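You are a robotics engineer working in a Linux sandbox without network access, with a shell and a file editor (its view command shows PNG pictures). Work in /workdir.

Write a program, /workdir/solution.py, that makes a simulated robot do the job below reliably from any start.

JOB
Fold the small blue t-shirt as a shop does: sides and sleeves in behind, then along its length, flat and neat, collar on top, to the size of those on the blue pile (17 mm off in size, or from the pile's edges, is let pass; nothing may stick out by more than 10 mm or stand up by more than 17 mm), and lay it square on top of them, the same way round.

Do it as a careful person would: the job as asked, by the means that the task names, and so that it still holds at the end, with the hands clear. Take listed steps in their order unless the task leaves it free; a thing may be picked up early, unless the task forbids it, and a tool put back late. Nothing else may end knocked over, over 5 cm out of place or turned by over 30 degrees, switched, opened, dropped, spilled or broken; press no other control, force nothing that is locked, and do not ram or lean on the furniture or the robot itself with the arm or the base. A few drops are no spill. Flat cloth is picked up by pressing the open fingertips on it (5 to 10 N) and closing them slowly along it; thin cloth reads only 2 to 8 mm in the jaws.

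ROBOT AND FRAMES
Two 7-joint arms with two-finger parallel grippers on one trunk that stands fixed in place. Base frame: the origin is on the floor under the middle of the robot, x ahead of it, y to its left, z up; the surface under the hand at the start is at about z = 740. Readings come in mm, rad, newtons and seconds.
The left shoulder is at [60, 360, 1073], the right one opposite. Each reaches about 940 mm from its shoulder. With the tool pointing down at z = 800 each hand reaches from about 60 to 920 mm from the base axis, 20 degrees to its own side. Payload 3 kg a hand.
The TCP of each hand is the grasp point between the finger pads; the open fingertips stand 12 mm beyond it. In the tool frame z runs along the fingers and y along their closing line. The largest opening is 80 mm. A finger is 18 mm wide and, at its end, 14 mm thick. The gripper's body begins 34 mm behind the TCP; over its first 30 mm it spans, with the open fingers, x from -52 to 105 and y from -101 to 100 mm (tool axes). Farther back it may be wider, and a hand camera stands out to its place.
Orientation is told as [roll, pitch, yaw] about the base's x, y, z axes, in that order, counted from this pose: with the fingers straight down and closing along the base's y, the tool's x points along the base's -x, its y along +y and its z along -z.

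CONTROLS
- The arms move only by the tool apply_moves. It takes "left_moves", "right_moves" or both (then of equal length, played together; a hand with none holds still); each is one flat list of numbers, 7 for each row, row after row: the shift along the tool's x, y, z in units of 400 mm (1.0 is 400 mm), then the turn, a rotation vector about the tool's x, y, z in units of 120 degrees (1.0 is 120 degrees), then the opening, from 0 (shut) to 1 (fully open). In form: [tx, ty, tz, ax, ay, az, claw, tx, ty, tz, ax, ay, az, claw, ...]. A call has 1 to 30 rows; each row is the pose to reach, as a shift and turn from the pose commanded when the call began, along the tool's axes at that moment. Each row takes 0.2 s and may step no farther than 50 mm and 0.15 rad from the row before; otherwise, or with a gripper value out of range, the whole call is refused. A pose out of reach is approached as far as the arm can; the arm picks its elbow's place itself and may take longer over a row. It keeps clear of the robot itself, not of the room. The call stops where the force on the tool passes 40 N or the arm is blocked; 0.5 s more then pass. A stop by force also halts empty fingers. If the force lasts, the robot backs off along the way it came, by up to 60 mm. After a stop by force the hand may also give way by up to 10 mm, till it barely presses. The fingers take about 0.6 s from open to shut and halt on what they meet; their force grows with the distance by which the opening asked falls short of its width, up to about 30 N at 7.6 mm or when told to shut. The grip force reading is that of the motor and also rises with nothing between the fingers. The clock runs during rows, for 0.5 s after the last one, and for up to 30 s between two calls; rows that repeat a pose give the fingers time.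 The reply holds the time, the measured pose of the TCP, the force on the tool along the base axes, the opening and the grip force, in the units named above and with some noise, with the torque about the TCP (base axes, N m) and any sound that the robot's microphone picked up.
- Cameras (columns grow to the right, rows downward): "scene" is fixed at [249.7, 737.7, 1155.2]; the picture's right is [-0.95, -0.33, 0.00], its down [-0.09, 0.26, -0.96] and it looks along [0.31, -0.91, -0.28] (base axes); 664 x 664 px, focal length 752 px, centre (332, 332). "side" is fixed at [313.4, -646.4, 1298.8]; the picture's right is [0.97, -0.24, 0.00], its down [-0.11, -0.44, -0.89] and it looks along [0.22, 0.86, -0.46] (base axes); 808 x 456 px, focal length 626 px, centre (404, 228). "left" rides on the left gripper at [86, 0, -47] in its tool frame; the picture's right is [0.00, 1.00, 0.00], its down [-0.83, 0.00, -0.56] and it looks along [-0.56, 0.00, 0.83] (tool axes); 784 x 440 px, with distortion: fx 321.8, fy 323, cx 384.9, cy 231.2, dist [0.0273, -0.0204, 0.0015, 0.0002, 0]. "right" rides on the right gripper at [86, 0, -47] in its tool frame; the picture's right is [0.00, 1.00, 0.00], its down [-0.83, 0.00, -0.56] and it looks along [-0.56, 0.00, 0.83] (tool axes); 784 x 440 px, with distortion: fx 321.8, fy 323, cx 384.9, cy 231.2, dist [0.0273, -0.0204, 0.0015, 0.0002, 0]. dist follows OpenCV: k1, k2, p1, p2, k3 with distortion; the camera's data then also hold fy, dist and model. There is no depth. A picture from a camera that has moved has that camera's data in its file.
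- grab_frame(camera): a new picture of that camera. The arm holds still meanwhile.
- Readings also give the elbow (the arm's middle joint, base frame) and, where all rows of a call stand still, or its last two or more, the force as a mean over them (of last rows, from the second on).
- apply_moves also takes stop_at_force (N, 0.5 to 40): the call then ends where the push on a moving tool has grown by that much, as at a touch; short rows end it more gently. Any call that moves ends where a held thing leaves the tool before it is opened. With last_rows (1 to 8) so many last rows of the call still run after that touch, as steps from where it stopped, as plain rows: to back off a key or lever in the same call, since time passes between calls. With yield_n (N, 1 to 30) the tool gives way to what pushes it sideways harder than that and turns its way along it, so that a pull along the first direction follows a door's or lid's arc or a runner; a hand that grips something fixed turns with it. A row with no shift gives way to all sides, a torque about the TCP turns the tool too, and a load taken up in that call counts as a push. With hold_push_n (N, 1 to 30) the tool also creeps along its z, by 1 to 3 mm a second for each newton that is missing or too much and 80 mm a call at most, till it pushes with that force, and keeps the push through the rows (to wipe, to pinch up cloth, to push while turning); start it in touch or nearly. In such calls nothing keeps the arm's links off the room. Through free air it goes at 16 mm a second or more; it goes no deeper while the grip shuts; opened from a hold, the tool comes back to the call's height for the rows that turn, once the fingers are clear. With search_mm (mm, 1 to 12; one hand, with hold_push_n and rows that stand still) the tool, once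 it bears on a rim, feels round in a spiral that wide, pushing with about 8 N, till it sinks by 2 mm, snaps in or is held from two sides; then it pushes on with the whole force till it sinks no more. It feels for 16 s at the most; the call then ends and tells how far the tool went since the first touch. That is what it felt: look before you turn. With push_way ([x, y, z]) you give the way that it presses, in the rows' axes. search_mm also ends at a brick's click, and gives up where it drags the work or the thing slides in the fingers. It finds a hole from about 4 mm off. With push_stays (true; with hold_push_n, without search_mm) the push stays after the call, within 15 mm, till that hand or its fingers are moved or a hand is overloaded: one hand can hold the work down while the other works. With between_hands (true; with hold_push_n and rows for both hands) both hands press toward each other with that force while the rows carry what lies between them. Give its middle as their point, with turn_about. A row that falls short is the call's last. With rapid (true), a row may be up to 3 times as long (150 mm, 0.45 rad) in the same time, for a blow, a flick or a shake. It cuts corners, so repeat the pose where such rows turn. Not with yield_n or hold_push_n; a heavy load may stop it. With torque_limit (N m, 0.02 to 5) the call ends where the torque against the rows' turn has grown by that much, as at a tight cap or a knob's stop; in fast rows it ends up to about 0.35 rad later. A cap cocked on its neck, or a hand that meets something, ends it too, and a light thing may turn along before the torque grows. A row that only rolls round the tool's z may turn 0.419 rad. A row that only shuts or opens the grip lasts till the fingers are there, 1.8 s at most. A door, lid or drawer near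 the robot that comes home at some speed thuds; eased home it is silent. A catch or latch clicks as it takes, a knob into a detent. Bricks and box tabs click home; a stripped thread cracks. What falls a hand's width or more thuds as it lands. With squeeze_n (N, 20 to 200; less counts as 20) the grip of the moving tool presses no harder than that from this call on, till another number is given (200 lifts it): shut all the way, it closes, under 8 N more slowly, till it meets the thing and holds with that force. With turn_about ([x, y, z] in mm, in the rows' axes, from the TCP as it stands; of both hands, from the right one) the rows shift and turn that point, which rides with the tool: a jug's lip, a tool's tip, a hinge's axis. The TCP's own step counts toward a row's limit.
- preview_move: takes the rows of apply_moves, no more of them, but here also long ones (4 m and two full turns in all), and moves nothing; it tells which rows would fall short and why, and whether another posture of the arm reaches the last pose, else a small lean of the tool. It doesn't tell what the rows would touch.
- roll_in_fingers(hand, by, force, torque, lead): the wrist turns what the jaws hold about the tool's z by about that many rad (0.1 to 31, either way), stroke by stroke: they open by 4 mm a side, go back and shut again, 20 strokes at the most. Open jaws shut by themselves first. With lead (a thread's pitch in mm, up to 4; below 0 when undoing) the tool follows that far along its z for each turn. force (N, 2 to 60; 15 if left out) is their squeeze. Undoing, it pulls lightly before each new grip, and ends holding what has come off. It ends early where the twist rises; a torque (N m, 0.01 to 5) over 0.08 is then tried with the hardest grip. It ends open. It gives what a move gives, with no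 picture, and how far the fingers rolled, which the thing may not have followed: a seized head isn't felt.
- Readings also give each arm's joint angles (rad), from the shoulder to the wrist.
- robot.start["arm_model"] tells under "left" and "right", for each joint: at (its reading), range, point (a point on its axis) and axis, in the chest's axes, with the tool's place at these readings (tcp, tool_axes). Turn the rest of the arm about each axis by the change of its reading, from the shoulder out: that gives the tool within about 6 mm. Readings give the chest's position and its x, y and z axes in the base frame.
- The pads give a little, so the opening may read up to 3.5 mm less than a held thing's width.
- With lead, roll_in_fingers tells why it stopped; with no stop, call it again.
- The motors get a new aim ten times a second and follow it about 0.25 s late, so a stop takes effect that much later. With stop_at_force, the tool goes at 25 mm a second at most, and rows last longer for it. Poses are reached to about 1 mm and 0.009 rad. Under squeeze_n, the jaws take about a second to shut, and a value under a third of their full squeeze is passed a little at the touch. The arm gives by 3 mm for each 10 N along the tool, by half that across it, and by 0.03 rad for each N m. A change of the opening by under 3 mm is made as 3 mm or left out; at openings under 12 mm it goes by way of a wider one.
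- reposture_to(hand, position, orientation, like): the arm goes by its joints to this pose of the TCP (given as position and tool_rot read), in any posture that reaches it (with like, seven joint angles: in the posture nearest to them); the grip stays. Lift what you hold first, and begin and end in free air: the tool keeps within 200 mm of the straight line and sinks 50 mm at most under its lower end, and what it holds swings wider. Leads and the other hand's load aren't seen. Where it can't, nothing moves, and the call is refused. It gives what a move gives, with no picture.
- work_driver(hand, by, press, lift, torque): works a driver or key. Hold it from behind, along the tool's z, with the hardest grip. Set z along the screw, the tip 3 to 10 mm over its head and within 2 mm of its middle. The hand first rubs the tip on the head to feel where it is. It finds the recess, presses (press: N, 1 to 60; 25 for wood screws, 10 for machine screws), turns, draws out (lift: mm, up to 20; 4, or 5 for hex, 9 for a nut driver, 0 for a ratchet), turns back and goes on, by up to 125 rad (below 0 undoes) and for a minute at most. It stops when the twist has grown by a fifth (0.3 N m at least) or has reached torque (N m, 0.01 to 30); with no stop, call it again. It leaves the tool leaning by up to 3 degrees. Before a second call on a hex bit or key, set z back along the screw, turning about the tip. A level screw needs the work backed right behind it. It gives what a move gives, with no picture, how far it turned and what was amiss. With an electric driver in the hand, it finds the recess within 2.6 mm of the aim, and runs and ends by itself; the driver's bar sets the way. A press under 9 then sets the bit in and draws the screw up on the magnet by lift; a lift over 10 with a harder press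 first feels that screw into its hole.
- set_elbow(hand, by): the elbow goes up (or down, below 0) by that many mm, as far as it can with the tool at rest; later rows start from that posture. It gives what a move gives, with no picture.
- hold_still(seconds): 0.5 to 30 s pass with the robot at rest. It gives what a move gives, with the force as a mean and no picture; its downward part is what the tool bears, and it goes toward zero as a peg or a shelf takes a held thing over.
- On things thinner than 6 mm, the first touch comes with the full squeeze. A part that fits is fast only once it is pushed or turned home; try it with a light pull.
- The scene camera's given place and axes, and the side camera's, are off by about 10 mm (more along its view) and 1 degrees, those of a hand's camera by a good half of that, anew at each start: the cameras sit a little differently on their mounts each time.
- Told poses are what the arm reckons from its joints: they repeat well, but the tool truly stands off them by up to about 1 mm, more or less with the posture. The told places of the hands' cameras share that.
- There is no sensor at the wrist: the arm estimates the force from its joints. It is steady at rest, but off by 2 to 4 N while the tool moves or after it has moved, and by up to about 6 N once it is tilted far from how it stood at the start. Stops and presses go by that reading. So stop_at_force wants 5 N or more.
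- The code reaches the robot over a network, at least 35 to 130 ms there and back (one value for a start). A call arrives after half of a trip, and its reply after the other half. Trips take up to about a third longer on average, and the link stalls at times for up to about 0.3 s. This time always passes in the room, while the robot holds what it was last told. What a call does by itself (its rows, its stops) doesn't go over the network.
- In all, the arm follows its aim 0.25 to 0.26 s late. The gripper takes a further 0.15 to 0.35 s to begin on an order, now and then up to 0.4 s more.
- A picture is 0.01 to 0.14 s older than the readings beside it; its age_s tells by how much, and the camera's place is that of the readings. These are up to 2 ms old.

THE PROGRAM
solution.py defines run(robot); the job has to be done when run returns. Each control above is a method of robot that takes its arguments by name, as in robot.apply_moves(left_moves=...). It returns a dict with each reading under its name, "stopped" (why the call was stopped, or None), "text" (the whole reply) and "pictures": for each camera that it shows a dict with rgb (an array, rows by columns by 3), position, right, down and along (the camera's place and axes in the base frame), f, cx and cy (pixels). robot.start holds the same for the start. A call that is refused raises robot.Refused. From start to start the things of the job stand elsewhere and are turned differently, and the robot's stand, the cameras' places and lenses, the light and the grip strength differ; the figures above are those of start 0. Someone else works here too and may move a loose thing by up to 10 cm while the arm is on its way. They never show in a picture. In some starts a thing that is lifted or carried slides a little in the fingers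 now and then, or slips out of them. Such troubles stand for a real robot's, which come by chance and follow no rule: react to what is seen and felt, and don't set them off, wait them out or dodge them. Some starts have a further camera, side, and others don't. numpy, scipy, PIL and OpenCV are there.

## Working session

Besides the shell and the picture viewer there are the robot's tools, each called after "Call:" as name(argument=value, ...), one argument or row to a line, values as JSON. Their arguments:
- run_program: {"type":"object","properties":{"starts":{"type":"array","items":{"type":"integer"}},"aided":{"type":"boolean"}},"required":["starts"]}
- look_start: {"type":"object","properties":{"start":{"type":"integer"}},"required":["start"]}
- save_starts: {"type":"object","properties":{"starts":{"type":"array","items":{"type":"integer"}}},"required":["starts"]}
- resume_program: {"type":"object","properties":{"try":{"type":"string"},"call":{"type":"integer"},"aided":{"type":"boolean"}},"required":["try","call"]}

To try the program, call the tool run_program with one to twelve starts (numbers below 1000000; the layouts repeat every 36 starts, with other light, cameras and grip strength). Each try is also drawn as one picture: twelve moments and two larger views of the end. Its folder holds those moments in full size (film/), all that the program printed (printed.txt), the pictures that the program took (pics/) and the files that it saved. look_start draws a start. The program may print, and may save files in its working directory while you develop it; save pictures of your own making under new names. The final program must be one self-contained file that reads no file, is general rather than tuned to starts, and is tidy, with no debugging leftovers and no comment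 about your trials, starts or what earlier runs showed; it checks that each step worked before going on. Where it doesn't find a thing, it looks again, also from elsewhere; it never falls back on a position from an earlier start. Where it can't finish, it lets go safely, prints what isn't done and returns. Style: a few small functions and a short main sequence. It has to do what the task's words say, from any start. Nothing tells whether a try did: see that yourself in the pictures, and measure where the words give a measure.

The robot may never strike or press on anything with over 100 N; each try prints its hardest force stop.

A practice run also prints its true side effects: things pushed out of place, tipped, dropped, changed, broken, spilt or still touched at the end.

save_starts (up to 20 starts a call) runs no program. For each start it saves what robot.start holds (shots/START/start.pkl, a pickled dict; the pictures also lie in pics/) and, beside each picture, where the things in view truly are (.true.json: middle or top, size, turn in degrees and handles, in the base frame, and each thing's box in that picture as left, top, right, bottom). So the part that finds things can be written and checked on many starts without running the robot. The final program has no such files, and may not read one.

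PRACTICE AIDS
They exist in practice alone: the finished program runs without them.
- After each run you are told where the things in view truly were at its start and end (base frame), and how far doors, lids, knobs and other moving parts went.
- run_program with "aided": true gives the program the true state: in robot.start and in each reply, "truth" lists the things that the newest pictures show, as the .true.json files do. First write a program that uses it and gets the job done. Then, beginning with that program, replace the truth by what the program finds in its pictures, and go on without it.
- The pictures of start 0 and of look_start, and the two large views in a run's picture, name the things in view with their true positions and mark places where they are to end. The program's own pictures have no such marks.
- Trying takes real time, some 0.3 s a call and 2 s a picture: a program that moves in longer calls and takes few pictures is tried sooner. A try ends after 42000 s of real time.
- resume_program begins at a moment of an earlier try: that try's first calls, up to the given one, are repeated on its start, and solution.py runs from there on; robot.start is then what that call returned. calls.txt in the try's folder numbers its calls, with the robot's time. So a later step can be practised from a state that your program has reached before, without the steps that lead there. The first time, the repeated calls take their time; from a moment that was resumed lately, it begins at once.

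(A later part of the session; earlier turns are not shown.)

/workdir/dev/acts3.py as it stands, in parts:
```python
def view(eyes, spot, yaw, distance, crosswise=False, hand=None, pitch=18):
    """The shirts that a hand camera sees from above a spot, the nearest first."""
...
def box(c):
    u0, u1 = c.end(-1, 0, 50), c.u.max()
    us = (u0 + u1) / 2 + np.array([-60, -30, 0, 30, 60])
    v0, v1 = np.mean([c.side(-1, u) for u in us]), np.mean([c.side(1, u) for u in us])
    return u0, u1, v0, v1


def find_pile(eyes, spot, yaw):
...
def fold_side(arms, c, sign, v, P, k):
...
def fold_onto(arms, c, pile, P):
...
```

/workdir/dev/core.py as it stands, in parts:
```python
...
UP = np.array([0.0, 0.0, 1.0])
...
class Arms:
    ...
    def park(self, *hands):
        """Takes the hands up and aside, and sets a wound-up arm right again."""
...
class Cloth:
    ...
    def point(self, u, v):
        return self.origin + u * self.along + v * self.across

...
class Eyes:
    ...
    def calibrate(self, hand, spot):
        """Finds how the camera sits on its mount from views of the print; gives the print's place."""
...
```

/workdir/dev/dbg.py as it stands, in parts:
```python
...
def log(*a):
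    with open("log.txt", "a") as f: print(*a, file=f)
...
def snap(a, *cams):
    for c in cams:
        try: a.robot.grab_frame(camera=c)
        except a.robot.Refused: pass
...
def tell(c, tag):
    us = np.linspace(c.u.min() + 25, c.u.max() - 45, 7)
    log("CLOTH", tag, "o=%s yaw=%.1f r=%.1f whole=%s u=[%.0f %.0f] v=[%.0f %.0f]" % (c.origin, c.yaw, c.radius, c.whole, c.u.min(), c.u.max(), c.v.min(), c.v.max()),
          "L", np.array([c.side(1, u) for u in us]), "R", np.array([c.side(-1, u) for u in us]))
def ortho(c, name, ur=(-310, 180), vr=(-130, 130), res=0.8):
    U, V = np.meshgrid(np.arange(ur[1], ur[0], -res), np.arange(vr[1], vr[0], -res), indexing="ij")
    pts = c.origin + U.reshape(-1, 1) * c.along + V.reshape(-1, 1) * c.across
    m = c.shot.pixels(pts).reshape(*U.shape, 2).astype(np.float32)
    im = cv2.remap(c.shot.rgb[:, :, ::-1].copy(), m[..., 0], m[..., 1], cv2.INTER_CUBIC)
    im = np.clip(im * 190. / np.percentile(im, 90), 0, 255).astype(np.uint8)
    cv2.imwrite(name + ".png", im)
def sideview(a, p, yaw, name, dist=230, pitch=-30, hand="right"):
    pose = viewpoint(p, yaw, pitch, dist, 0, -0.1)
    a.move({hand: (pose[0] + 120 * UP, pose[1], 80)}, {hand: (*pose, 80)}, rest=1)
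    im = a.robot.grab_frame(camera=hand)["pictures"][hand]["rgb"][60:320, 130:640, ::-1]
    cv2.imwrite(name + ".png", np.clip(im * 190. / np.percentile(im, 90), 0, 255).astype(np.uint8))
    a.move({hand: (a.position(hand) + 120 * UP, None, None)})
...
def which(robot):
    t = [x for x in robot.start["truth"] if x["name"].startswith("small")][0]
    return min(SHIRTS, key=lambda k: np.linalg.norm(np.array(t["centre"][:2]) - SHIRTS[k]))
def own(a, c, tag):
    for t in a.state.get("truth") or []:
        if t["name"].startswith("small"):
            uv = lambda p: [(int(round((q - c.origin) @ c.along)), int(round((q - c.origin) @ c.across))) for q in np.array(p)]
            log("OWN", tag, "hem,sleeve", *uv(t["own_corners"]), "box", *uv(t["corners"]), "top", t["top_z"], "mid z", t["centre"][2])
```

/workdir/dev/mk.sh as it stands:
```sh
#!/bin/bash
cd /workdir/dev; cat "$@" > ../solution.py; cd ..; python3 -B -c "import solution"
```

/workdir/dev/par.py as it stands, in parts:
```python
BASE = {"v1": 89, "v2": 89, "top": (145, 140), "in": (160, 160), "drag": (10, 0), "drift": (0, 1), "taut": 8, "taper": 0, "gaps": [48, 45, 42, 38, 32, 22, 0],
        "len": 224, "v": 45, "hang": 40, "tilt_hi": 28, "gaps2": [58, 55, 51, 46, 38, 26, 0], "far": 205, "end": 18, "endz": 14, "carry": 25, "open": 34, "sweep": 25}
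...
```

```bash
cd /workdir/dev; cat acts3.py; cat par.py; cat dbg.py; cat e10.py; cat rv.py
```

```text
def view(eyes, spot, yaw, distance, crosswise=False, hand=None, pitch=18):
    """The shirts that a hand camera sees from above a spot, the nearest first."""
    hand = hand or ("left" if spot[1] > 20 else "right")
    yaw -= 90 * SIDE[hand] * crosswise
    eyes.arms.park(other(hand))
    shot = eyes.look(hand, reachable_view(hand, spot, yaw, pitch, distance, 0, -0.25) or viewpoint(spot, yaw, 0, distance))
    return sorted((Cloth(shot, o, d, spot[2]) for o, d in shot.shirts()), key=lambda c: np.linalg.norm(c.origin - spot))


def box(c):
    u0, u1 = c.end(-1, 0, 50), c.u.max()
    us = (u0 + u1) / 2 + np.array([-60, -30, 0, 30, 60])
    v0, v1 = np.mean([c.side(-1, u) for u in us]), np.mean([c.side(1, u) for u in us])
    return u0, u1, v0, v1


def find_pile(eyes, spot, yaw):
    a = view(eyes, spot, yaw, 340, True, "right", 48)[0]
    b = view(eyes, a.outline.mean(0), a.yaw, 340, True, "right")[0]
    slope_a, slope_b = ((c.origin - c.shot.position)[:2] / (c.origin - c.shot.position)[2] for c in (a, b))
    z = spot[2] - (a.origin - b.origin)[:2] @ (slope_a - slope_b) / np.sum((slope_a - slope_b) ** 2)
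    c = min((Cloth(b.shot, o, d, z - 4) for o, d in b.shot.shirts()), key=lambda c: np.linalg.norm(c.origin - b.origin))
    u0, u1, v0, v1 = box(c)
    log("PILE z %.1f" % z, c.point((u0 + u1) / 2, (v0 + v1) / 2), "%.1f x %.1f yaw %.1f r %.1f" % (v1 - v0, u1 - u0, c.yaw, c.radius))
    return c


def at_tips(point, axes, gap=None):
    """The pose that has the fingertips at the point."""
    return point - TIP * axes[:, 2], axes, gap


def pinch(arms, grips, gaps, drift=np.zeros(3), push=7):
    """Presses the open fingertips on the cloth and closes them along it; gives where they are then."""
    def above(height): return {h: at_tips(p + (height + 9 * abs(r[2, 0])) * UP, r, gaps[0]) for h, (p, r) in grips.items()}
    arms.move(above(120), above(40))
    arms.move(above(3), step=15)
    arms.move({h: (None, None, None) for h in grips}, rest=6, hold_push_n=push)
    start = {h: arms.position(h) for h in grips}
    arms.move(*[{h: (start[h] + drift * (gaps[0] - gap) / 2, None, gap) for h in grips} for gap in gaps[1:]], hold_push_n=push)
    show(arms, "pinched")
    return {h: arms.position(h) + TIP * arms.axes(h)[:, 2] for h in grips}


def fold_side(arms, c, sign, v, P, k):
    out = sign * c.across
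    gaps, top, inward, drag = P["gaps"], P["top"][k], P["in"][k], P["drag"][k]
    collar, hem = c.point(c.end(1, v + sign * gaps[0] / 2) - 14, v), c.point(c.end(-1, v) + 18, v - sign * P["taper"])
    def need(far, tilt):
        return max(stretch(far, *at_tips(collar + o * out + z * UP, tool_axes(c.yaw, -tilt))[:2]) for o, z in ((45, 0), (-inward, top)))
    options = [(far, tilt) for tilt in (0, 10, 20) for far in sorted(HANDS, key=lambda h: need(h, tilt))]
    far, tilt = min(options, key=lambda o: max(need(*o), FARTHEST))
    log("far", far, tilt, need(far, tilt).round())
    grips = {far: (collar, tool_axes(c.yaw, -tilt)), other(far): (hem, tool_axes(c.yaw))}
    held = pinch(arms, grips, gaps, -out * P["drift"][k])
    pull = {far: P["taut"] / 2 * c.along, other(far): -P["taut"] / 2 * c.along}
    def at(o, z, gap=None): return {h: at_tips(p + o * out + z * UP + pull[h], grips[h][1], gap) for h, p in held.items()}
    arms.move(at(-15, 55), at(-0.45 * inward, 0.85 * top), at(-inward, top), step=30, rest=1)
    arms.move(at(drag - 10, 14), at(drag, 5), step=25)
    arms.move(at(drag, 5, 30))
    arms.move(at(drag + 25, 15), at(drag + 35, 65), step=15)
    arms.move(at(drag + 20, 190))


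def carried(yaw, hand, tilt, roll):
    return Rotation.from_rotvec(-roll * heading(yaw + 90), degrees=True).as_matrix() @ tool_axes(yaw - SIDE[hand] * 90, -tilt)


def both_hands(point, yaw, half, tilt, max_roll, gap=None):
    """Poses that hold a fold with its middle at the point; the hands lean as far as their reach needs."""
    leans = [(t, 0) for t in np.arange(tilt, 38, 2)] + [(max(tilt, 38), r) for r in range(0, max_roll + 1, 4)] + [(t, max_roll) for t in range(40, 51, 2)]
    def pose(hand, t, r): return at_tips(point + SIDE[hand] * half * heading(yaw + 90), carried(yaw, hand, t, r), gap)
    tilt, roll = min(leans, key=lambda lean: max(stretch("left", *pose("left", *lean)[:2]), FARTHEST))
    back = max(range(0, -31, -3), key=lambda r: min(stretch("right", *pose("right", tilt, r)[:2]), NEAREST))
    return {"left": pose("left", tilt, roll), "right": pose("right", tilt, back or roll / 3)}


def lay_path(edge, yaw, length, P):
    """Stations that let a hanging shirt down on the pile and draw it out to the near edge."""
    along, far = heading(yaw), P["far"]
    def at(u, z, half, tilt, roll): return both_hands(edge + u * along + z * UP, yaw, half, tilt, roll)
    while far > 140 and stretch("left", *at(far, length, P["hang"], P["tilt_hi"], 64)["left"][:2]) > FARTHEST + 4:
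        far -= 4
    end, z = P["end"], P["endz"]
    return [at(far, length + 8, P["hang"], P["tilt_hi"], 64), at(far, length - 25, P["hang"], P["tilt_hi"], 64),
            at(0.75 * far, 0.72 * length - 10, P["hang"], P["tilt_hi"], 56), at(far / 2, length / 2 - 10, P["hang"], P["tilt_hi"], 40),
            at(end + 20, z + 14, P["v"] + 2, 20, 0), at(end, z, P["v"] + 2, 20, 0)], far


def let_go(arms, edge, yaw, P):
    def at(u, z, gap=None): return both_hands(edge + (P["end"] + u) * heading(yaw) + (P["endz"] + z) * UP, yaw, P["v"] + 2, 20, 0, gap)
    arms.move(at(0, 0, P["open"]))
    arms.move(at(-P["sweep"], 10), at(-P["sweep"] - 5, 55), step=15)
    arms.move(at(80, 150))


def fold_onto(arms, c, pile, P):
    length = P["len"]
    u = c.u.max() - length
    mid = c.point(u, (c.side(1, u, 40) + c.side(-1, u, 40)) / 2)
    held = pinch(arms, {h: (mid + SIDE[h] * P["v"] * c.across + 2 * UP, carried(c.yaw, h, 20, 0)) for h in HANDS}, P["gaps2"])
    u0, u1, v0, v1 = box(pile)
    edge = pile.point(u0, (v0 + v1) / 2) + 4 * UP
    path, far = lay_path(edge, pile.yaw, length, P); log("far", far, [np.round(np.degrees(np.arcsin([-s["left"][1][2, 0], s["right"][1][2, 0], s["left"][1][2, 1], s["right"][1][2, 1]]))) for s in path])
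    arms.move(both_hands(mid + 100 * UP, c.yaw, P["v"], 20, 0), both_hands(np.r_[mid[:2], edge[2] + length + 8], c.yaw, P["hang"], P["tilt_hi"], 0), step=30)
    arms.move(path[0], step=P["carry"], turn=0.1, rest=3); show(arms, "over"); snap(arms, "scene", "left", "right")
    arms.move(*path[1:], step=20, turn=0.1); show(arms, "laid")
    let_go(arms, edge, pile.yaw, P)

BASE = {"v1": 89, "v2": 89, "top": (145, 140), "in": (160, 160), "drag": (10, 0), "drift": (0, 1), "taut": 8, "taper": 0, "gaps": [48, 45, 42, 38, 32, 22, 0],
        "len": 224, "v": 45, "hang": 40, "tilt_hi": 28, "gaps2": [58, 55, 51, 46, 38, 26, 0], "far": 205, "end": 18, "endz": 14, "carry": 25, "open": 34, "sweep": 25}
YAW = {0:24,1:-30,2:20,3:-20,4:8,5:9,6:3,7:-3,8:15,9:10,10:3,11:-2,12:-9,13:-1,14:-17,15:-4,16:29,17:22,18:-15,19:-24}

import time
T0 = time.time()
np.set_printoptions(precision=0, suppress=True, linewidth=200)
def log(*a):
    with open("log.txt", "a") as f: print(*a, file=f)
def show(a, tag=""):
    s = a.state
    log("%-8s t=%.0f rt=%.0f" % (tag, s["t"], time.time() - T0), *["| %s %s f=%s w=%.1f" % (h[0], a.position(h), np.array(s[h + "_wrist_force"]), a.width(h)) for h in HANDS], s["stopped"] or "")
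def snap(a, *cams):
    for c in cams:
        try: a.robot.grab_frame(camera=c)
        except a.robot.Refused: pass
def truth(a, tag=""):
    for t in a.state.get("truth") or []:
        if t["name"].startswith("small"): log("   TRUTH", tag, {k: v for k, v in t.items() if k not in ("name", "box")})
def tell(c, tag):
    us = np.linspace(c.u.min() + 25, c.u.max() - 45, 7)
    log("CLOTH", tag, "o=%s yaw=%.1f r=%.1f whole=%s u=[%.0f %.0f] v=[%.0f %.0f]" % (c.origin, c.yaw, c.radius, c.whole, c.u.min(), c.u.max(), c.v.min(), c.v.max()),
          "L", np.array([c.side(1, u) for u in us]), "R", np.array([c.side(-1, u) for u in us]))
def ortho(c, name, ur=(-310, 180), vr=(-130, 130), res=0.8):
    U, V = np.meshgrid(np.arange(ur[1], ur[0], -res), np.arange(vr[1], vr[0], -res), indexing="ij")
    pts = c.origin + U.reshape(-1, 1) * c.along + V.reshape(-1, 1) * c.across
    m = c.shot.pixels(pts).reshape(*U.shape, 2).astype(np.float32)
    im = cv2.remap(c.shot.rgb[:, :, ::-1].copy(), m[..., 0], m[..., 1], cv2.INTER_CUBIC)
    im = np.clip(im * 190. / np.percentile(im, 90), 0, 255).astype(np.uint8)
    cv2.imwrite(name + ".png", im)
def sideview(a, p, yaw, name, dist=230, pitch=-30, hand="right"):
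    pose = viewpoint(p, yaw, pitch, dist, 0, -0.1)
    a.move({hand: (pose[0] + 120 * UP, pose[1], 80)}, {hand: (*pose, 80)}, rest=1)
    im = a.robot.grab_frame(camera=hand)["pictures"][hand]["rgb"][60:320, 130:640, ::-1]
    cv2.imwrite(name + ".png", np.clip(im * 190. / np.percentile(im, 90), 0, 255).astype(np.uint8))
    a.move({hand: (a.position(hand) + 120 * UP, None, None)})
PILES = {0: (422, -412), 1: (473, -349), 2: (478, -381), 3: (412, -348), 4: (496, -422), 5: (454, -376), 6: (372, -414), 7: (390, -429), 8: (472, -475), 9: (494, -484), 10: (407, -341),
         11: (427, -350), 12: (473, -371), 13: (385, -404), 14: (497, -461), 15: (483, -387), 16: (491, -398), 17: (424, -377), 18: (458, -326), 19: (424, -451)}
def layout(p):
    u0, u1, v0, v1 = box(p)
    m = p.point((u0 + u1) / 2, (v0 + v1) / 2)
    return min(PILES, key=lambda k: np.linalg.norm(m[:2] - PILES[k]))
SHIRTS = {0: (561.0, 7.0), 1: (524.0, 143.0), 2: (537.0, -17.0), 3: (521.0, 35.0), 4: (560.0, 6.0), 5: (540.0, 3.0), 6: (515.0, -31.0), 7: (539.0, 54.0), 8: (525.0, 53.0), 9: (593.0, -65.0), 10: (538.0, 20.0), 11: (546.0, 100.0), 12: (519.0, 111.0), 13: (550.0, 53.0), 14: (577.0, -82.0), 15: (511.0, -26.0), 16: (490.0, -21.0), 17: (537.0, 48.0), 18: (556.0, 42.0), 19: (555.0, -31.0)}
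def which(robot):
    t = [x for x in robot.start["truth"] if x["name"].startswith("small")][0]
    return min(SHIRTS, key=lambda k: np.linalg.norm(np.array(t["centre"][:2]) - SHIRTS[k]))
def own(a, c, tag):
    for t in a.state.get("truth") or []:
        if t["name"].startswith("small"):
            uv = lambda p: [(int(round((q - c.origin) @ c.along)), int(round((q - c.origin) @ c.across))) for q in np.array(p)]
            log("OWN", tag, "hem,sleeve", *uv(t["own_corners"]), "box", *uv(t["corners"]), "top", t["top_z"], "mid z", t["centre"][2])

BASE = dict(v1=89, v2=89, drag1=30, drag2=8, top1=150, in1=140, top2=140, in2=120, taut=8, taper=0, gaps=[48, 45, 42, 38, 32, 22, 0],
            len=224, v=45, hang=47, twist=0, pat=0, gaps2=[58, 55, 51, 46, 38, 26, 0], wait=5)
VARY = {0: {}, 1: dict(v=55, hang=38), 2: dict(hang=35), 3: dict(v=55, hang=57, pat=1), 4: dict(twist=18), 5: dict(v=70, hang=38),
        7: dict(v=55, hang=57), 8: dict(taper=12, v1=92, v2=92), 10: dict(v=36, hang=38, taper=12, v1=92, v2=92), 11: dict(v=55, hang=57, twist=-15),
        12: dict(v=55, hang=57, twist=20), 13: dict(v=55, hang=42, taper=12, v1=92, v2=92, pat=1)}

def pat(arms, c, sign):
    far, near = ("left", "right") if sign > 0 else ("right", "left")
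    R = tool_axes(c.yaw)
    st = []
    for u in np.arange(0, 200, 19):
        ps = {near: c.point(-278 + u, 0), far: c.point(-70 + u, 0)}
        ps = {h: c.point(uu, c.side(sign, uu) - sign * 9) for h, uu in ((near, -278 + u), (far, -70 + u))}
        for z in (778, 754, 754, 778):
            st.append({h: (np.r_[p[:2], z], R, 0) for h, p in ps.items()})
    arms.move({h: (p + 100 * UP, r, g) for h, (p, r, g) in st[0].items()}, st[0], rest=2)
    arms.move(*st)
    arms.move({h: (arms.position(h) + 130 * UP, None, None) for h in HANDS})

def fold_table(arms, c, P):
    length = P["len"]
    u = c.u.max() - length
    left, right = c.side(1, u, 40), c.side(-1, u, 40)
    T = 20
    spots = {h: c.point(u, (left + right) / 2 + SIDE[h] * P["v"]) for h in HANDS}
    pinch(arms, {h: (p + 9 * np.sin(np.radians(T)) * UP + TIP * np.sin(np.radians(T)) * SIDE[h] * c.across + 2 * UP,
                     carried(c.yaw, h, T, 0)) for h, p in spots.items()}, P["gaps2"])
    mid = c.point(u, (left + right) / 2); mid[2] = 757
    def at(p, v, tw): return {h: (p + SIDE[h] * (v + TIP * np.sin(np.radians(T + tw))) * c.across, carried(c.yaw, h, T + tw, 0), None) for h in HANDS}
    top = np.r_[590, mid[1], 757 + length + 10]
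    arms.move(at(mid + 100 * UP, P["v"], 0), at(np.r_[mid[:2], top[2]], P["hang"], P["twist"]), at(top - 100 * c.across, P["hang"], P["twist"]), at(top, P["hang"], P["twist"]), step=25, rest=P["wait"])
    show(arms, "hang"); snap(arms, "scene")
    end = top - 228 * c.along; end[2] = 757 + 10
    arms.move(at(top - 25 * UP, P["hang"], P["twist"]), at(end + 110 * c.along + 100 * UP, P["hang"], P["twist"]), step=20); snap(arms, "scene")
    arms.move(at(end + 20 * c.along + 14 * UP, P["v"] + 2, 0), at(end, P["v"] + 2, 0), step=20); show(arms, "laid")
    release(arms, HANDS, -c.along, gap=34)
    return end + 100 * c.along

def run(robot):
    a = Arms(robot); e = Eyes(a)
    k = which(robot); P = {**BASE, **VARY.get(k, {})}; log("layout", k, VARY.get(k))
    found = sorted(view(e, np.array([525, -110, 744.]), 0, 650), key=lambda c: -c.area)
    spot = e.calibrate("right", found[0].origin)
    z = spot[2]
    c = view(e, np.r_[found[0].point(-70, -60)[:2], z], 0, 620)[0]
    fold_side(a, c, 1, P["v1"], P["drag1"], P["top1"], P["in1"], P["taut"], P["gaps"], P["taper"])
    yaw = c.yaw
    c = view(e, c.point(-70, -40), 0, 560)[0]; tell(c, "one"); own(a, c, "one")
    fold_side(a, c, -1, -P["v2"], P["drag2"], P["top2"], P["in2"], P["taut"], P["gaps"], P["taper"])
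    c = view(e, c.point(-60, 0) + 4 * UP, c.yaw + 90, 380)[0]; tell(c, "two"); own(a, c, "two"); ortho(c, "a2")
    if P["pat"]:
        pat(a, c, 1); pat(a, c, -1)
        c = view(e, c.point(-60, 0), c.yaw + 90, 380)[0]; tell(c, "pat"); own(a, c, "pat")
        sideview(a, c.point(c.end(-1, 0), 0), c.yaw, "s1", 170, -25)
    m = fold_table(a, c, P)
    yaw = c.yaw
    c = view(e, np.r_[m[:2], 760], yaw + 90, 380)[0]; tell(c, "end"); own(a, c, "end"); ortho(c, "a3", ur=(-110, 190))
    sideview(a, np.r_[m[:2], 750], yaw + 90, "s2", 280, -35)
    snap(a, "scene")
import sys,glob,cv2,numpy as np,os
run=sys.argv[1]; names=sys.argv[2].split(','); H=int(sys.argv[3]) if len(sys.argv)>3 else 260; per=int(sys.argv[4]) if len(sys.argv)>4 else 1
ds=sorted([d for r in run.split(',') for d in glob.glob('/workdir/runs/'+r+'*')],key=lambda d:(d.split('_start')[0],int(d.split('start')[-1])))
rows=[]
for d in ds:
    ims=[]
    for n in names:
        if n.startswith('scene'):
            fs=sorted(glob.glob(d+'/pics/*_scene.png')); im=cv2.imread(fs[int(n[5:])]) if len(fs)>abs(int(n[5:])) else None
            if im is not None: im=im[int(im.shape[0]*.25):int(im.shape[0]*.9)]; im=np.clip(im*200./np.percentile(im,90),0,255).astype(np.uint8)
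        else:
            fs=glob.glob(d+'/**/'+n+'.png',recursive=True); im=cv2.imread(fs[0]) if fs else None
        if im is None: im=np.zeros((100,60,3),np.uint8)
        ims.append(cv2.resize(im,(int(im.shape[1]*H/im.shape[0]),H),interpolation=cv2.INTER_AREA))
    r=np.hstack(ims); cv2.putText(r,os.path.basename(d).replace('_start','/'),(2,14),0,0.5,(0,0,255),2); rows.append(r)
W=max(r.shape[1] for r in rows); rows=[np.pad(r,((0,2),(0,W+4-r.shape[1]),(0,0))) for r in rows]
while len(rows)%per: rows.append(np.zeros_like(rows[0]))
cv2.imwrite('/workdir/dev/m.png',np.vstack([np.hstack(rows[i:i+per]) for i in range(0,len(rows),per)]))
```

View /workdir/start0/pics/000_side.png

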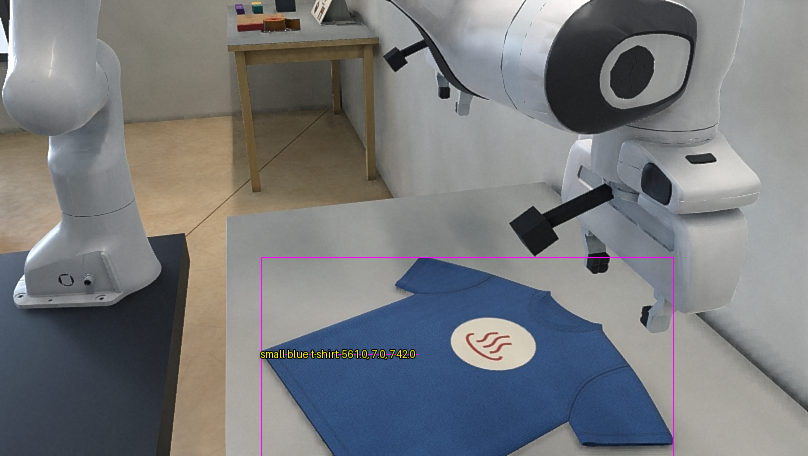

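```bash
cd /workdir; ls runs | tail -30; cat shots/0/pics/*side.true.json 2>/dev/null | head -c 2500; ls shots/0 shots/0/pics; cat dev/e8.py | tail -30
```

```text
003_start1
003_start17
003_start6
003_start9
004_start0
005_start0
006_start0
007_start0
008_start2
009_start0
009_start10
009_start17
009_start2
009_start3
009_start5
010_start0
011_start0
011_start1
011_start10
011_start11
011_start12
011_start13
011_start2
011_start3
011_start4
011_start5
011_start7
011_start8
012_start0
013_start0
{"time_s": 0.0, "things": [{"name": "small blue t-shirt", "centre": [561.0, 7.0, 742.0], "corners": [[288.0, 90.0, 742.0], [395.0, -225.0, 742.0], [751.0, -195.0, 743.0], [588.0, 283.0, 743.0]], "top_z": 748.0, "own_corners": [[288.0, 90.0, 742.0], [395.0, -225.0, 742.0], [751.0, -195.0, 743.0], [588.0, 283.0, 743.0]], "lies_open": 1.0, "neck": [753.0, 72.0, 742.0], "box": [261, 257, 673, 456]}, {"name": "price card", "centre": [682.0, -420.0, 769.0], "size": [91.0, 59.0, 1.0], "yaw": -90.0, "tilt": 65, "foot_top_z": [742.0, 796.0]}, {"name": "card holder", "centre": [684.0, -420.0, 760.0], "size": [32.0, 40.0, 41.0], "yaw": -90.0, "tilt": 0, "foot_top_z": [740.0, 781.0]}, {"name": "folded blue t-shirt", "centre": [422.0, -412.0, 771.0], "size": [189.0, 229.0, 21.0], "yaw": -66.0, "tilt": 0, "foot_top_z": [761.0, 782.0]}, {"name": "folded blue t-shirt", "centre": [430.0, -406.0, 750.0], "size": [189.0, 229.0, 21.0], "yaw": -69.0, "tilt": 0, "foot_top_z": [738.0, 762.0]}]}shots/0:
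pics
start.pkl

shots/0/pics:
000_left.json
000_left.png
000_left.true.json
000_right.json
000_right.png
000_right.true.json
000_scene.json
000_scene.png
000_scene.true.json
000_side.json
000_side.png
000_side.true.json

BASE = dict(v1=93, v2=92, drag1=30, drag2=5, top1=150, in1=140, top2=140, in2=120, taut=6, gaps=[48, 45, 42, 38, 32, 22, 0],
            len=226, inset=20, tilt=15, gaps2=[56, 53, 49, 44, 37, 26, 0], taut2=6, far=205, roll_hi=50, roll_lo=25, end=10, endz=22, carry=25)
VARY = {0: {}, 2: dict(drag2=20), 3: dict(drag1=10, drag2=0, in1=150, in2=150), 5: dict(taut=12, taut2=12), 10: dict(roll_hi=0, roll_lo=0, tilt=5), 17: dict(v1=90, v2=90, inset=30)}

def run(robot):
    a = Arms(robot); e = Eyes(a)
    found = sorted(view(e, np.array([525, -110, 744.]), 0, 650), key=lambda c: -c.area)
    spot = e.calibrate("right", found[0].origin)
    pile = find_pile(e, found[1].origin * [1, 1, 0] + 778 * UP, found[1].yaw)
    k = layout(pile); P = {**BASE, **VARY.get(k, {})}; print("layout", k, VARY.get(k))
    z = spot[2]
    c = view(e, np.r_[found[0].point(-70, -60)[:2], z], 0, 620)[0]; tell(c, "flat")
    fold_side(a, c, 1, P["v1"], P["drag1"], P["top1"], P["in1"], P["taut"], P["gaps"])
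    c = view(e, c.point(-70, -40), 0, 560)[0]; tell(c, "one"); truth(a); ortho(c, "a1", vr=(-130, 130))
    fold_side(a, c, -1, -P["v2"], P["drag2"], P["top2"], P["in2"], P["taut"], P["gaps"])
    c = view(e, c.point(-60, 0) + 4 * UP, c.yaw + 90, 380)[0]; tell(c, "two"); truth(a); ortho(c, "a2")
    sideview(a, c.point(c.end(-1, 0), 0), c.yaw, "s1", 170, -25)
    fold_onto(a, c, pile, P)
    u0, u1, v0, v1 = box(pile); m = pile.point((u0 + u1) / 2, (v0 + v1) / 2)
    c = view(e, m + 20 * UP, pile.yaw + 90, 330)[0]; tell(c, "end"); truth(a); ortho(c, "a3", ur=(-110, 190))
    sideview(a, m + 10 * UP, pile.yaw + 90, "s2", 260, -35)
    sideview(a, m + 10 * UP, pile.yaw, "s3", 260, -35)
    snap(a, "scene")
```

```bash
cd /workdir/dev; cat > e13.py <<'EOF'

VARY = {}

def pile_frame(a, pile, tag):
    u0, u1, v0, v1 = box(pile)
    m = pile.point((u0 + u1) / 2, (v0 + v1) / 2)
    for t in a.state.get("truth") or []:
        uv = lambda p: [(int(round((q - m) @ pile.along)), int(round((q - m) @ pile.across))) for q in np.array(p)]
        if t["name"].startswith("small"):
            log("ONPILE", tag, "own", *uv(t["own_corners"]), "box", *uv(t["corners"]), "neck", *uv([t["neck"]]), "top", t["top_z"], "mid z", t["centre"][2], {k: v for k, v in t.items() if k not in ("name", "box", "own_corners", "corners", "neck", "top_z", "centre")})
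        elif t["name"].startswith("folded"):
            log("PILE", tag, *uv([t["centre"]]), t["yaw"], t["foot_top_z"])
    return m

def run(robot):
    a = Arms(robot); e = Eyes(a)
    k = which(robot); P = {**BASE, **VARY.get(k, {})}; log("layout", k, VARY.get(k))
    found = sorted(view(e, np.array([525, -110, 744.]), 0, 650), key=lambda c: -c.area)
    spot = e.calibrate("right", found[0].origin)
    pile = find_pile(e, found[1].origin * [1, 1, 0] + 778 * UP, found[1].yaw); pile_frame(a, pile, "start")
    a.park("right")
    e.calibrate("left", spot)
    z = spot[2]
    c = view(e, np.r_[found[0].point(-70, 0)[:2], z], 0, 620)[0]; tell(c, "flat")
    fold_side(a, c, 1, P["v1"], P, 0)
    c = view(e, c.point(-70, -40), 0, 560)[0]; tell(c, "one"); own(a, c, "one")
    fold_side(a, c, -1, -P["v2"], P, 1)
    c = view(e, c.point(-60, 0) + 4 * UP, c.yaw, 380, True)[0]; tell(c, "two"); own(a, c, "two"); ortho(c, "a2")
    fold_onto(a, c, pile, P)
    m = pile_frame(a, pile, "end")
    c = view(e, m + 20 * UP, pile.yaw, 330, True, "right")[0]; tell(c, "end"); pile_frame(a, pile, "end"); ortho(c, "a3", ur=(-110, 190))
    sideview(a, m + 10 * UP, pile.yaw + 90, "s2", 260, -35)
    sideview(a, m + 10 * UP, pile.yaw, "s3", 260, -35)
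    snap(a, "scene")
EOF
./mk.sh core.py dbg.py acts3.py par.py e13.py
```

```text
(no output)
```

Call:
run_program(
  starts=[0,1,3,9,10,14],
  aided=true,
)

```text
start 0: the program ran to its end; ended at 158 s after 90 calls; force stops 0; side effects: none; picture: runs/014_start0/film.png
truly, at the start (base frame, mm): small blue t-shirt middle [561.0, 7.0, 742.0], its own corners (two of the hem, then the upper outer ends) [[288.0, 90.0, 742.0], [395.0, -225.0, 742.0], [751.0, -195.0, 743.0], [588.0, 283.0, 743.0]], the middle of its top edge [753.0, 72.0, 742.0], 100% lying open; price card middle [682.0, -420.0, 769.0], turned -90.0 degrees; card holder middle [684.0, -420.0, 760.0], turned -90.0 degrees; folded blue t-shirt middle [422.0, -412.0, 771.0], turned -66.0 degrees; folded blue t-shirt middle [430.0, -406.0, 750.0], turned -69.0 degrees
truly, at the end (base frame, mm): small blue t-shirt middle [398.0, -419.0, 793.0], its own corners (two of the hem, then the upper outer ends) [[470.0, -330.0, 791.0], [518.0, -471.0, 787.0], [352.0, -438.0, 787.0], [433.0, -386.0, 795.0]], the middle of its top edge [505.0, -372.0, 783.0], 32% lying open; folded blue t-shirt middle [420.0, -414.0, 771.0], turned -68.0 degrees; folded blue t-shirt middle [428.0, -406.0, 750.0], turned -70.0 degrees

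start 1: the program ran to its end; ended at 160 s after 90 calls; force stops 0; side effects: none; picture: runs/014_start1/film.png
truly, at the start (base frame, mm): small blue t-shirt middle [524.0, 143.0, 742.0], its own corners (two of the hem, then the upper outer ends) [[298.0, 317.0, 742.0], [287.0, -16.0, 742.0], [630.0, -113.0, 743.0], [647.0, 391.0, 743.0]], the middle of its top edge [727.0, 136.0, 742.0], 100% lying open; price card middle [682.0, -320.0, 769.0], turned -90.0 degrees; card holder middle [684.0, -320.0, 760.0], turned -90.0 degrees; folded blue t-shirt middle [473.0, -349.0, 771.0], turned -120.0 degrees; folded blue t-shirt middle [482.0, -346.0, 750.0], turned -122.0 degrees
truly, at the end (base frame, mm): small blue t-shirt middle [455.0, -339.0, 796.0], its own corners (two of the hem, then the upper outer ends) [[543.0, -362.0, 786.0], [527.0, -395.0, 792.0], [523.0, -356.0, 811.0], [484.0, -377.0, 799.0]], the middle of its top edge [552.0, -394.0, 805.0], 26% lying open; folded blue t-shirt middle [463.0, -345.0, 771.0], turned -121.0 degrees; folded blue t-shirt middle [471.0, -342.0, 750.0], turned -123.0 degrees

start 3: the program ran to its end; ended at 155 s after 90 calls; force stops 1, the hardest at 50 N; side effects: none; picture: runs/014_start3/film.png
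truly, at the start (base frame, mm): small blue t-shirt middle [521.0, 35.0, 742.0], its own corners (two of the hem, then the upper outer ends) [[293.0, 206.0, 742.0], [286.0, -127.0, 742.0], [631.0, -220.0, 743.0], [641.0, 285.0, 743.0]], the middle of its top edge [724.0, 31.0, 742.0], 100% lying open; folded blue t-shirt middle [412.0, -348.0, 771.0], turned -110.0 degrees; folded blue t-shirt middle [421.0, -345.0, 750.0], turned -112.0 degrees; price card middle [682.0, -370.0, 769.0], turned -90.0 degrees; card holder middle [684.0, -370.0, 760.0], turned -90.0 degrees
truly, at the end (base frame, mm): small blue t-shirt middle [381.0, -343.0, 796.0], its own corners (two of the hem, then the upper outer ends) [[492.0, -351.0, 785.0], [446.0, -389.0, 787.0], [432.0, -312.0, 802.0], [396.0, -383.0, 790.0]], the middle of its top edge [482.0, -370.0, 785.0], 26% lying open; folded blue t-shirt middle [402.0, -342.0, 771.0], turned -111.0 degrees; folded blue t-shirt middle [411.0, -339.0, 750.0], turned -113.0 degrees

start 9: the program ran to its end; ended at 162 s after 88 calls; force stops 0; side effects: none; picture: runs/014_start9/film.png
truly, at the start (base frame, mm): small blue t-shirt middle [593.0, -65.0, 742.0], its own corners (two of the hem, then the upper outer ends) [[338.0, 62.0, 742.0], [391.0, -266.0, 742.0], [745.0, -294.0, 742.0], [666.0, 202.0, 742.0]], the middle of its top edge [793.0, -33.0, 742.0], 100% lying open; folded blue t-shirt middle [494.0, -484.0, 771.0], turned -80.0 degrees; folded blue t-shirt middle [505.0, -473.0, 750.0], turned -83.0 degrees; price card middle [732.0, -470.0, 769.0], turned -90.0 degrees; card holder middle [734.0, -470.0, 760.0], turned -90.0 degrees
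truly, at the end (base frame, mm): small blue t-shirt middle [466.0, -488.0, 799.0], its own corners (two of the hem, then the upper outer ends) [[549.0, -476.0, 785.0], [544.0, -483.0, 790.0], [495.0, -446.0, 801.0], [522.0, -537.0, 794.0]], the middle of its top edge [559.0, -462.0, 786.0], 24% lying open; folded blue t-shirt middle [474.0, -487.0, 771.0], turned -80.0 degrees; folded blue t-shirt middle [485.0, -475.0, 750.0], turned -83.0 degrees

start 10: the program ran to its end; ended at 164 s after 90 calls; force stops 0; side effects: none; picture: runs/014_start10/film.png
truly, at the start (base frame, mm): small blue t-shirt middle [538.0, 20.0, 742.0], its own corners (two of the hem, then the upper outer ends) [[267.0, 111.0, 742.0], [366.0, -208.0, 742.0], [722.0, -187.0, 743.0], [573.0, 295.0, 743.0]], the middle of its top edge [732.0, 80.0, 742.0], 100% lying open; price card middle [682.0, -420.0, 769.0], turned -90.0 degrees; folded blue t-shirt middle [407.0, -341.0, 771.0], turned -87.0 degrees; folded blue t-shirt middle [418.0, -335.0, 750.0], turned -90.0 degrees; card holder middle [684.0, -420.0, 760.0], turned -90.0 degrees
truly, at the end (base frame, mm): small blue t-shirt middle [373.0, -339.0, 801.0], its own corners (two of the hem, then the upper outer ends) [[459.0, -316.0, 785.0], [439.0, -358.0, 804.0], [403.0, -307.0, 811.0], [402.0, -387.0, 791.0]], the middle of its top edge [470.0, -311.0, 787.0], 23% lying open; folded blue t-shirt middle [390.0, -342.0, 771.0], turned -88.0 degrees; folded blue t-shirt middle [400.0, -338.0, 750.0], turned -91.0 degrees

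start 14: the program ran to its end; ended at 160 s after 88 calls; force stops 0; side effects: none; picture: runs/014_start14/film.png
truly, at the start (base frame, mm): small blue t-shirt middle [577.0, -82.0, 742.0], its own corners (two of the hem, then the upper outer ends) [[338.0, 72.0, 742.0], [354.0, -260.0, 742.0], [704.0, -329.0, 743.0], [679.0, 175.0, 743.0]], the middle of its top edge [780.0, -72.0, 742.0], 100% lying open; folded blue t-shirt middle [497.0, -461.0, 771.0], turned -107.0 degrees; folded blue t-shirt middle [507.0, -460.0, 750.0], turned -109.0 degrees; price card middle [732.0, -470.0, 769.0], turned -90.0 degrees; card holder middle [734.0, -470.0, 760.0], turned -90.0 degrees
truly, at the end (base frame, mm): small blue t-shirt middle [458.0, -447.0, 800.0], its own corners (two of the hem, then the upper outer ends) [[544.0, -444.0, 783.0], [540.0, -474.0, 786.0], [508.0, -419.0, 802.0], [492.0, -480.0, 809.0]], the middle of its top edge [543.0, -458.0, 783.0], 22% lying open; folded blue t-shirt middle [487.0, -456.0, 771.0], turned -104.0 degrees; folded blue t-shirt middle [497.0, -456.0, 750.0], turned -107.0 degrees
```

```bash
cd /workdir; for s in 0 3 9; do cut -c1-260 runs/014_start$s/log.txt; echo; done; cd dev; python3 rv.py 014 a2,a3,s2,s3 200 1
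```

```text
layout 0 None
calib right 7 [0.47, 2.54, 14.82, -0.49, 0.16, 0.42, 610.53, 25.35, 743.2, 60.03] 0.25 0.65
PILE z 778.4 [ 421. -411.  774.] 175.5 x 217.1 yaw 24.4 r 61.3
ONPILE start own (86, 511) (53, 180) (390, 60) (439, 563) box (86, 511) (53, 180) (390, 60) (439, 563) neck (502, 303) top 748.0 mid z 742.0 {'lies_open': 1.0}
PILE start (1, -2) -66.0 [761.0, 782.0]
PILE start (10, 1) -69.0 [738.0, 762.0]
calib left 8 [0.15, -5.27, -4.68, -0.5, -0.14, -0.34, 610.61, 22.18, 744.98, 60.26] 0.25 0.59
CLOTH flat o=[610.  25. 743.] yaw=18.7 r=62.1 whole=False u=[-285 161] v=[-256 257] L [139. 164. 164. 165. 218. 252. 147.] R [-165. -165. -164. -164. -216. -250. -146.]
far left 0 688.0
pinched  t=73 rt=137 | l [694. 146. 754.] f=[-3. -0.  8.] w=4.1 | r [335.  27. 755.] f=[-1.  1.  7.] w=3.8 
CLOTH one o=[599.  57. 743.] yaw=43.0 r=61.4 whole=False u=[-324 163] v=[-254 168] L [ 25. 102. 164. 138. 107.  76.  46.] R [ -44.  -77. -108. -172. -235. -180.  -91.]
OWN one hem,sleeve (-250, 130) (-327, -37) (-42, -255) (11, -3) box (-226, 190) (-327, -37) (-42, -255) (167, -14) top 762.0 mid z 745.0
far left 0 699.0
pinched  t=98 rt=388 | l [718.  78. 754.] f=[0. 1. 8.] w=3.5 | r [ 508. -117.  754.] f=[-1. -0.  7.] w=4.1 
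CLOTH two o=[594.  58. 747.] yaw=21.7 r=59.1 whole=True u=[-290 156] v=[-151 95] L [67. 93. 93. 92. 89. 92. 94.] R [ -46. -134. -143. -118.  -96.  -72.  -44.]
OWN two hem,sleeve (-277, 30) (-227, -60) (-49, 2) (18, 3) box (-275, 93) (-276, -80) (151, -32) (136, 87) top 766.0 mid z 748.0
pinched  t=126 rt=678 | l [519.  65. 758.] f=[-0.  2.  6.] w=6.1 | r [554. -19. 759.] f=[-2. -0.  7.] w=6.7 
far 205 [array([ 28., -28.,   0.,   0.]), array([ 28., -28.,   0.,   0.]), array([ 28., -28.,   0.,   0.]), array([ 28., -28.,   0.,   0.]), array([ 20., -20.,   0.,   0.]), array([ 20., -20.,   0.,   0.])]
over     t=133 rt=828 | l [ 490. -330. 1022.] f=[-1. -0.  0.] w=6.1 | r [ 528. -414. 1020.] f=[-2. -0. -0.] w=6.7 
laid     t=137 rt=940 | l [ 317. -402.  806.] f=[-1.  0.  5.] w=6.1 | r [ 359. -494.  805.] f=[-1.  0.  3.] w=6.7 
ONPILE end own (78, 53) (64, -95) (-74, 4) (21, 18) box (-101, 101) (-114, -109) (66, -110) (94, 86) neck (93, 1) top 815.0 mid z 793.0 {'lies_open': 0.32}
PILE end (-2, -3) -68.0 [761.0, 782.0]
PILE end (9, 1) -70.0 [738.0, 762.0]
CLOTH end o=[ 370. -423.  794.] yaw=24.1 r=60.5 whole=False u=[-70 158] v=[-120 95] L [94. 93. 91. 92. 92. 93. 92.] R [-120. -120. -118. -116. -114. -111. -112.]
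ONPILE end own (78, 53) (64, -95) (-74, 4) (21, 18) box (-101, 101) (-114, -109) (66, -110) (94, 86) neck (93, 1) top 815.0 mid z 793.0 {'lies_open': 0.32}
PILE end (-2, -3) -68.0 [761.0, 782.0]
PILE end (9, 1) -70.0 [738.0, 762.0]
SHORT 120 ['right : row 12 (row 12: joint 4 at its end (1 is at the shoulder); short by 5.0 mm and 0.035 rad)'] [-0.65, 0.06, 0.45, 2.12, -0.03, 0.97, -0.18] [-1.79, -1.64, 0.77, 3.04, 1.33, 2.03, -2.02]

layout 3 None
calib right 7 [0.39, 1.57, -13.9, 0.68, -0.03, 0.66, 575.73, 32.37, 743.15, 60.38] 0.15 0.37
PILE z 778.8 [ 413. -349.  775.] 174.6 x 216.7 yaw -19.1 r 61.4
ONPILE start own (-294, 485) (-192, 168) (164, 193) (9, 673) box (-294, 485) (-192, 168) (164, 193) (9, 673) neck (170, 461) top 748.0 mid z 742.0 {'lies_open': 1.0}
PILE start (-1, 0) -110.0 [761.0, 782.0]
PILE start (7, 6) -112.0 [738.0, 762.0]
calib left 8 [6.01, 4.69, -3.35, -0.4, -0.17, -0.18, 574.05, 35.6, 745.59, 60.12] 0.21 0.58
CLOTH flat o=[575.  35. 743.] yaw=-1.1 r=62.7 whole=False u=[-286 160] v=[-257 258] L [165. 165. 165. 165. 216. 252. 152.] R [-164. -164. -164. -164. -216. -253. -150.]
far left 0 660.0
pinched  t=69 rt=139 | l [696. 121. 754.] f=[-1. -0.  8.] w=3.6 | r [310. 131. 755.] f=[1. 0. 6.] w=4.3 
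CLOTH one o=[570.  67. 743.] yaw=-1.5 r=62.4 whole=True u=[-283 160] v=[-253 88] L [84. 84. 86. 85. 85. 87. 87.] R [-164. -165. -165. -164. -207. -249. -151.]
OWN one hem,sleeve (-280, 41) (-281, -166) (67, -248) (51, -49) box (-281, -166) (67, -248) (134, 87) (-277, 85) top 759.0 mid z 744.0
far left 0 678.0
pinched  t=93 rt=376 | l [686.  -3. 755.] f=[ 0. -1.  6.] w=4.0 | r [310.   9. 755.] f=[0. 0. 8.] w=3.2 
CLOTH two o=[573.  75. 747.] yaw=-2.5 r=59.8 whole=True u=[-289 160] v=[-95 82] L [76. 77. 78. 78. 75. 78. 81.] R [-94. -91. -91. -91. -89. -91. -89.]
OWN two hem,sleeve (-280, 28) (-277, -39) (66, 32) (51, -70) box (-278, -95) (137, -93) (136, 73) (-281, 73) top 766.0 mid z 747.0
pinched  t=124 rt=756 | l [513. 120. 759.] f=[0. 3. 6.] w=7.9 | r [509.  23. 759.] f=[2. 1. 9.] w=7.9 
far 205 [array([ 28., -28.,  -0.,  -0.]), array([ 28., -28.,  -0.,  -0.]), array([ 28., -28.,  -0.,  -0.]), array([ 28., -28.,  -0.,  -0.]), array([ 20., -20.,   0.,  12.]), array([ 20., -19.,   0.,  15.])]
over     t=132 rt=924 | l [ 519. -337. 1022.] f=[ 0. -2. -3.] w=7.6 | r [ 489. -423. 1021.] f=[ 1.  2. -0.] w=7.9 
laid     t=136 rt=1016 | l [ 345. -271.  806.] f=[ 1. -1.  3.] w=7.9 | r [ 314. -367.  807.] f=[6. 0. 8.] w=7.9 
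SHORT 6 ['stops so far: 1, the hardest at 50 N', 'stopped in row 1 (right hand): the force on the tool passed its limit at 50 N (the readings are from after the stop); the commanded pose is now the measured one'] [0.67, 0.81, 0.48, 1.81, -0.2, 0.36, -0.75] [0.
ONPILE end own (76, 24) (45, -27) (6, 41) (-4, -38) box (-127, -84) (67, -95) (77, 80) (-114, 82) neck (73, 3) top 819.0 mid z 796.0 {'lies_open': 0.26}
PILE end (-12, 3) -111.0 [761.0, 782.0]
PILE end (-5, 9) -113.0 [738.0, 762.0]
CLOTH end o=[ 352. -324.  795.] yaw=-20.0 r=61.0 whole=True u=[-66 158] v=[-98 84] L [77. 80. 81. 81. 82. 83. 84.] R [-90. -92. -98. -98. -95. -96. -96.]
ONPILE end own (76, 24) (45, -27) (6, 41) (-4, -38) box (-127, -84) (67, -95) (77, 80) (-114, 82) neck (73, 3) top 819.0 mid z 796.0 {'lies_open': 0.26}
PILE end (-12, 3) -111.0 [761.0, 782.0]
PILE end (-5, 9) -113.0 [738.0, 762.0]
SHORT 169 ['right : row 5 (row 5: joint 2, 4 at its end (1 is at the shoulder); short by 5.0 mm and 0.035 rad)', 'stops so far: 1, the hardest at 50 N'] [-0.28, 0.05, 0.08, 2.13, 0.0, 0.96, -0.2] [-1.59, -1.72, 0.83, 3.03, 1.43, 2.07, -1.9]

layout 9 None
calib right 7 [-5.22, -0.82, -2.51, -0.4, -0.02, 0.04, 645.13, -55.99, 744.13, 60.27] 0.37 0.75
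PILE z 777.5 [ 494. -484.  773.] 176.5 x 217.5 yaw 9.6 r 62.0
ONPILE start own (-62, 564) (-65, 232) (280, 146) (284, 648) box (-62, 564) (-65, 232) (280, 146) (284, 648) neck (370, 395) top 750.0 mid z 742.0 {'lies_open': 1.0}
PILE start (0, 0) -80.0 [761.0, 782.0]
PILE start (13, 9) -83.0 [738.0, 762.0]
calib left 7 [1.29, 1.21, 5.11, -0.6, -0.45, 0.35, 645.92, -56.07, 745.7, 60.32] 0.38 1.27
CLOTH flat o=[645. -55. 744.] yaw=9.4 r=62.8 whole=False u=[-284 158] v=[-253 257] L [165. 165. 165. 165. 212. 251. 151.] R [-162. -162. -162. -162. -215. -247. -148.]
far right 10 708.0
pinched  t=70 rt=138 | l [370. -11. 755.] f=[ 1. -0.  7.] w=3.6 | r [745.  53. 757.] f=[-3. -1.  7.] w=3.8 
CLOTH one o=[645. -25. 744.] yaw=9.8 r=61.9 whole=False u=[-284 157] v=[-252 91] L [57. 88. 88. 88. 87. 89. 89.] R [-160. -161. -161. -161. -214. -245. -143.]
OWN one hem,sleeve (-281, 33) (-284, -164) (56, -250) (52, -55) box (-279, 88) (-284, -164) (56, -250) (161, 54) top 759.0 mid z 745.0
far right 10 683.0
pinched  t=94 rt=333 | l [ 395. -136.  755.] f=[ 1. -3.  6.] w=3.6 | r [766. -71. 756.] f=[-2. -1.  8.] w=4.0 
CLOTH two o=[642. -24. 748.] yaw=8.4 r=60.5 whole=True u=[-286 157] v=[-87 80] L [77. 77. 76. 76. 75. 78. 79.] R [-86. -85. -84. -84. -82. -82. -81.]
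OWN two hem,sleeve (-280, 10) (-280, -23) (58, 29) (57, -79) box (-280, 78) (-279, -87) (142, -75) (142, 61) top 769.0 mid z 747.0
pinched  t=129 rt=813 | l [571.   8. 759.] f=[ 2. -1.  7.] w=7.7 | r [584. -82. 759.] f=[-0.  2.  8.] w=7.8 
far 201 [array([ 18., -42.,  64., -21.]), array([ 18., -40.,  64., -21.]), array([ 30., -37.,  36., -12.]), array([ 38., -38.,   8.,  -3.]), array([ 32., -32.,  -0.,  -0.]), array([ 32., -32.,  -0.,  -0.])]
over     t=137 rt=965 | l [ 570. -422. 1015.] f=[ 1. -3.  2.] w=7.2 | r [ 591. -516. 1017.] f=[-2.  4.  3.] w=7.7 
SHORT 6 [] [1.21, 1.3, -0.08, 0.84, 0.38, 0.46, -0.48] [-0.68, 0.33, 0.06, 2.41, 0.48, 0.88, -2.77]
laid     t=141 rt=1039 | l [ 400. -447.  806.] f=[ 4. -4. 10.] w=7.0 | r [ 414. -553.  805.] f=[ 4.  6. 10.] w=7.9 
SHORT 8 [] [1.27, 1.2, -0.14, 0.88, 0.32, 0.65, -0.36] [-0.67, 0.11, 0.02, 2.55, 0.4, 0.87, -2.7]
ONPILE end own (56, -1) (50, -7) (8, 37) (19, -57) box (-117, 82) (-115, -79) (72, -75) (71, 80) neck (68, 11) top 828.0 mid z 799.0 {'lies_open': 0.24}
PILE end (-20, 0) -80.0 [761.0, 782.0]
PILE end (-7, 10) -83.0 [738.0, 762.0]
CLOTH end o=[ 431. -490.  793.] yaw=9.4 r=59.9 whole=True u=[-68 151] v=[-88 83] L [76. 77. 77. 80. 82. 83. 83.] R [-84. -86. -85. -87. -87. -87. -86.]
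ONPILE end own (56, -1) (50, -7) (8, 37) (19, -57) box (-117, 82) (-115, -79) (72, -75) (71, 80) neck (68, 11) top 828.0 mid z 799.0 {'lies_open': 0.24}
PILE end (-20, 0) -80.0 [761.0, 782.0]
PILE end (-7, 10) -83.0 [738.0, 762.0]
```

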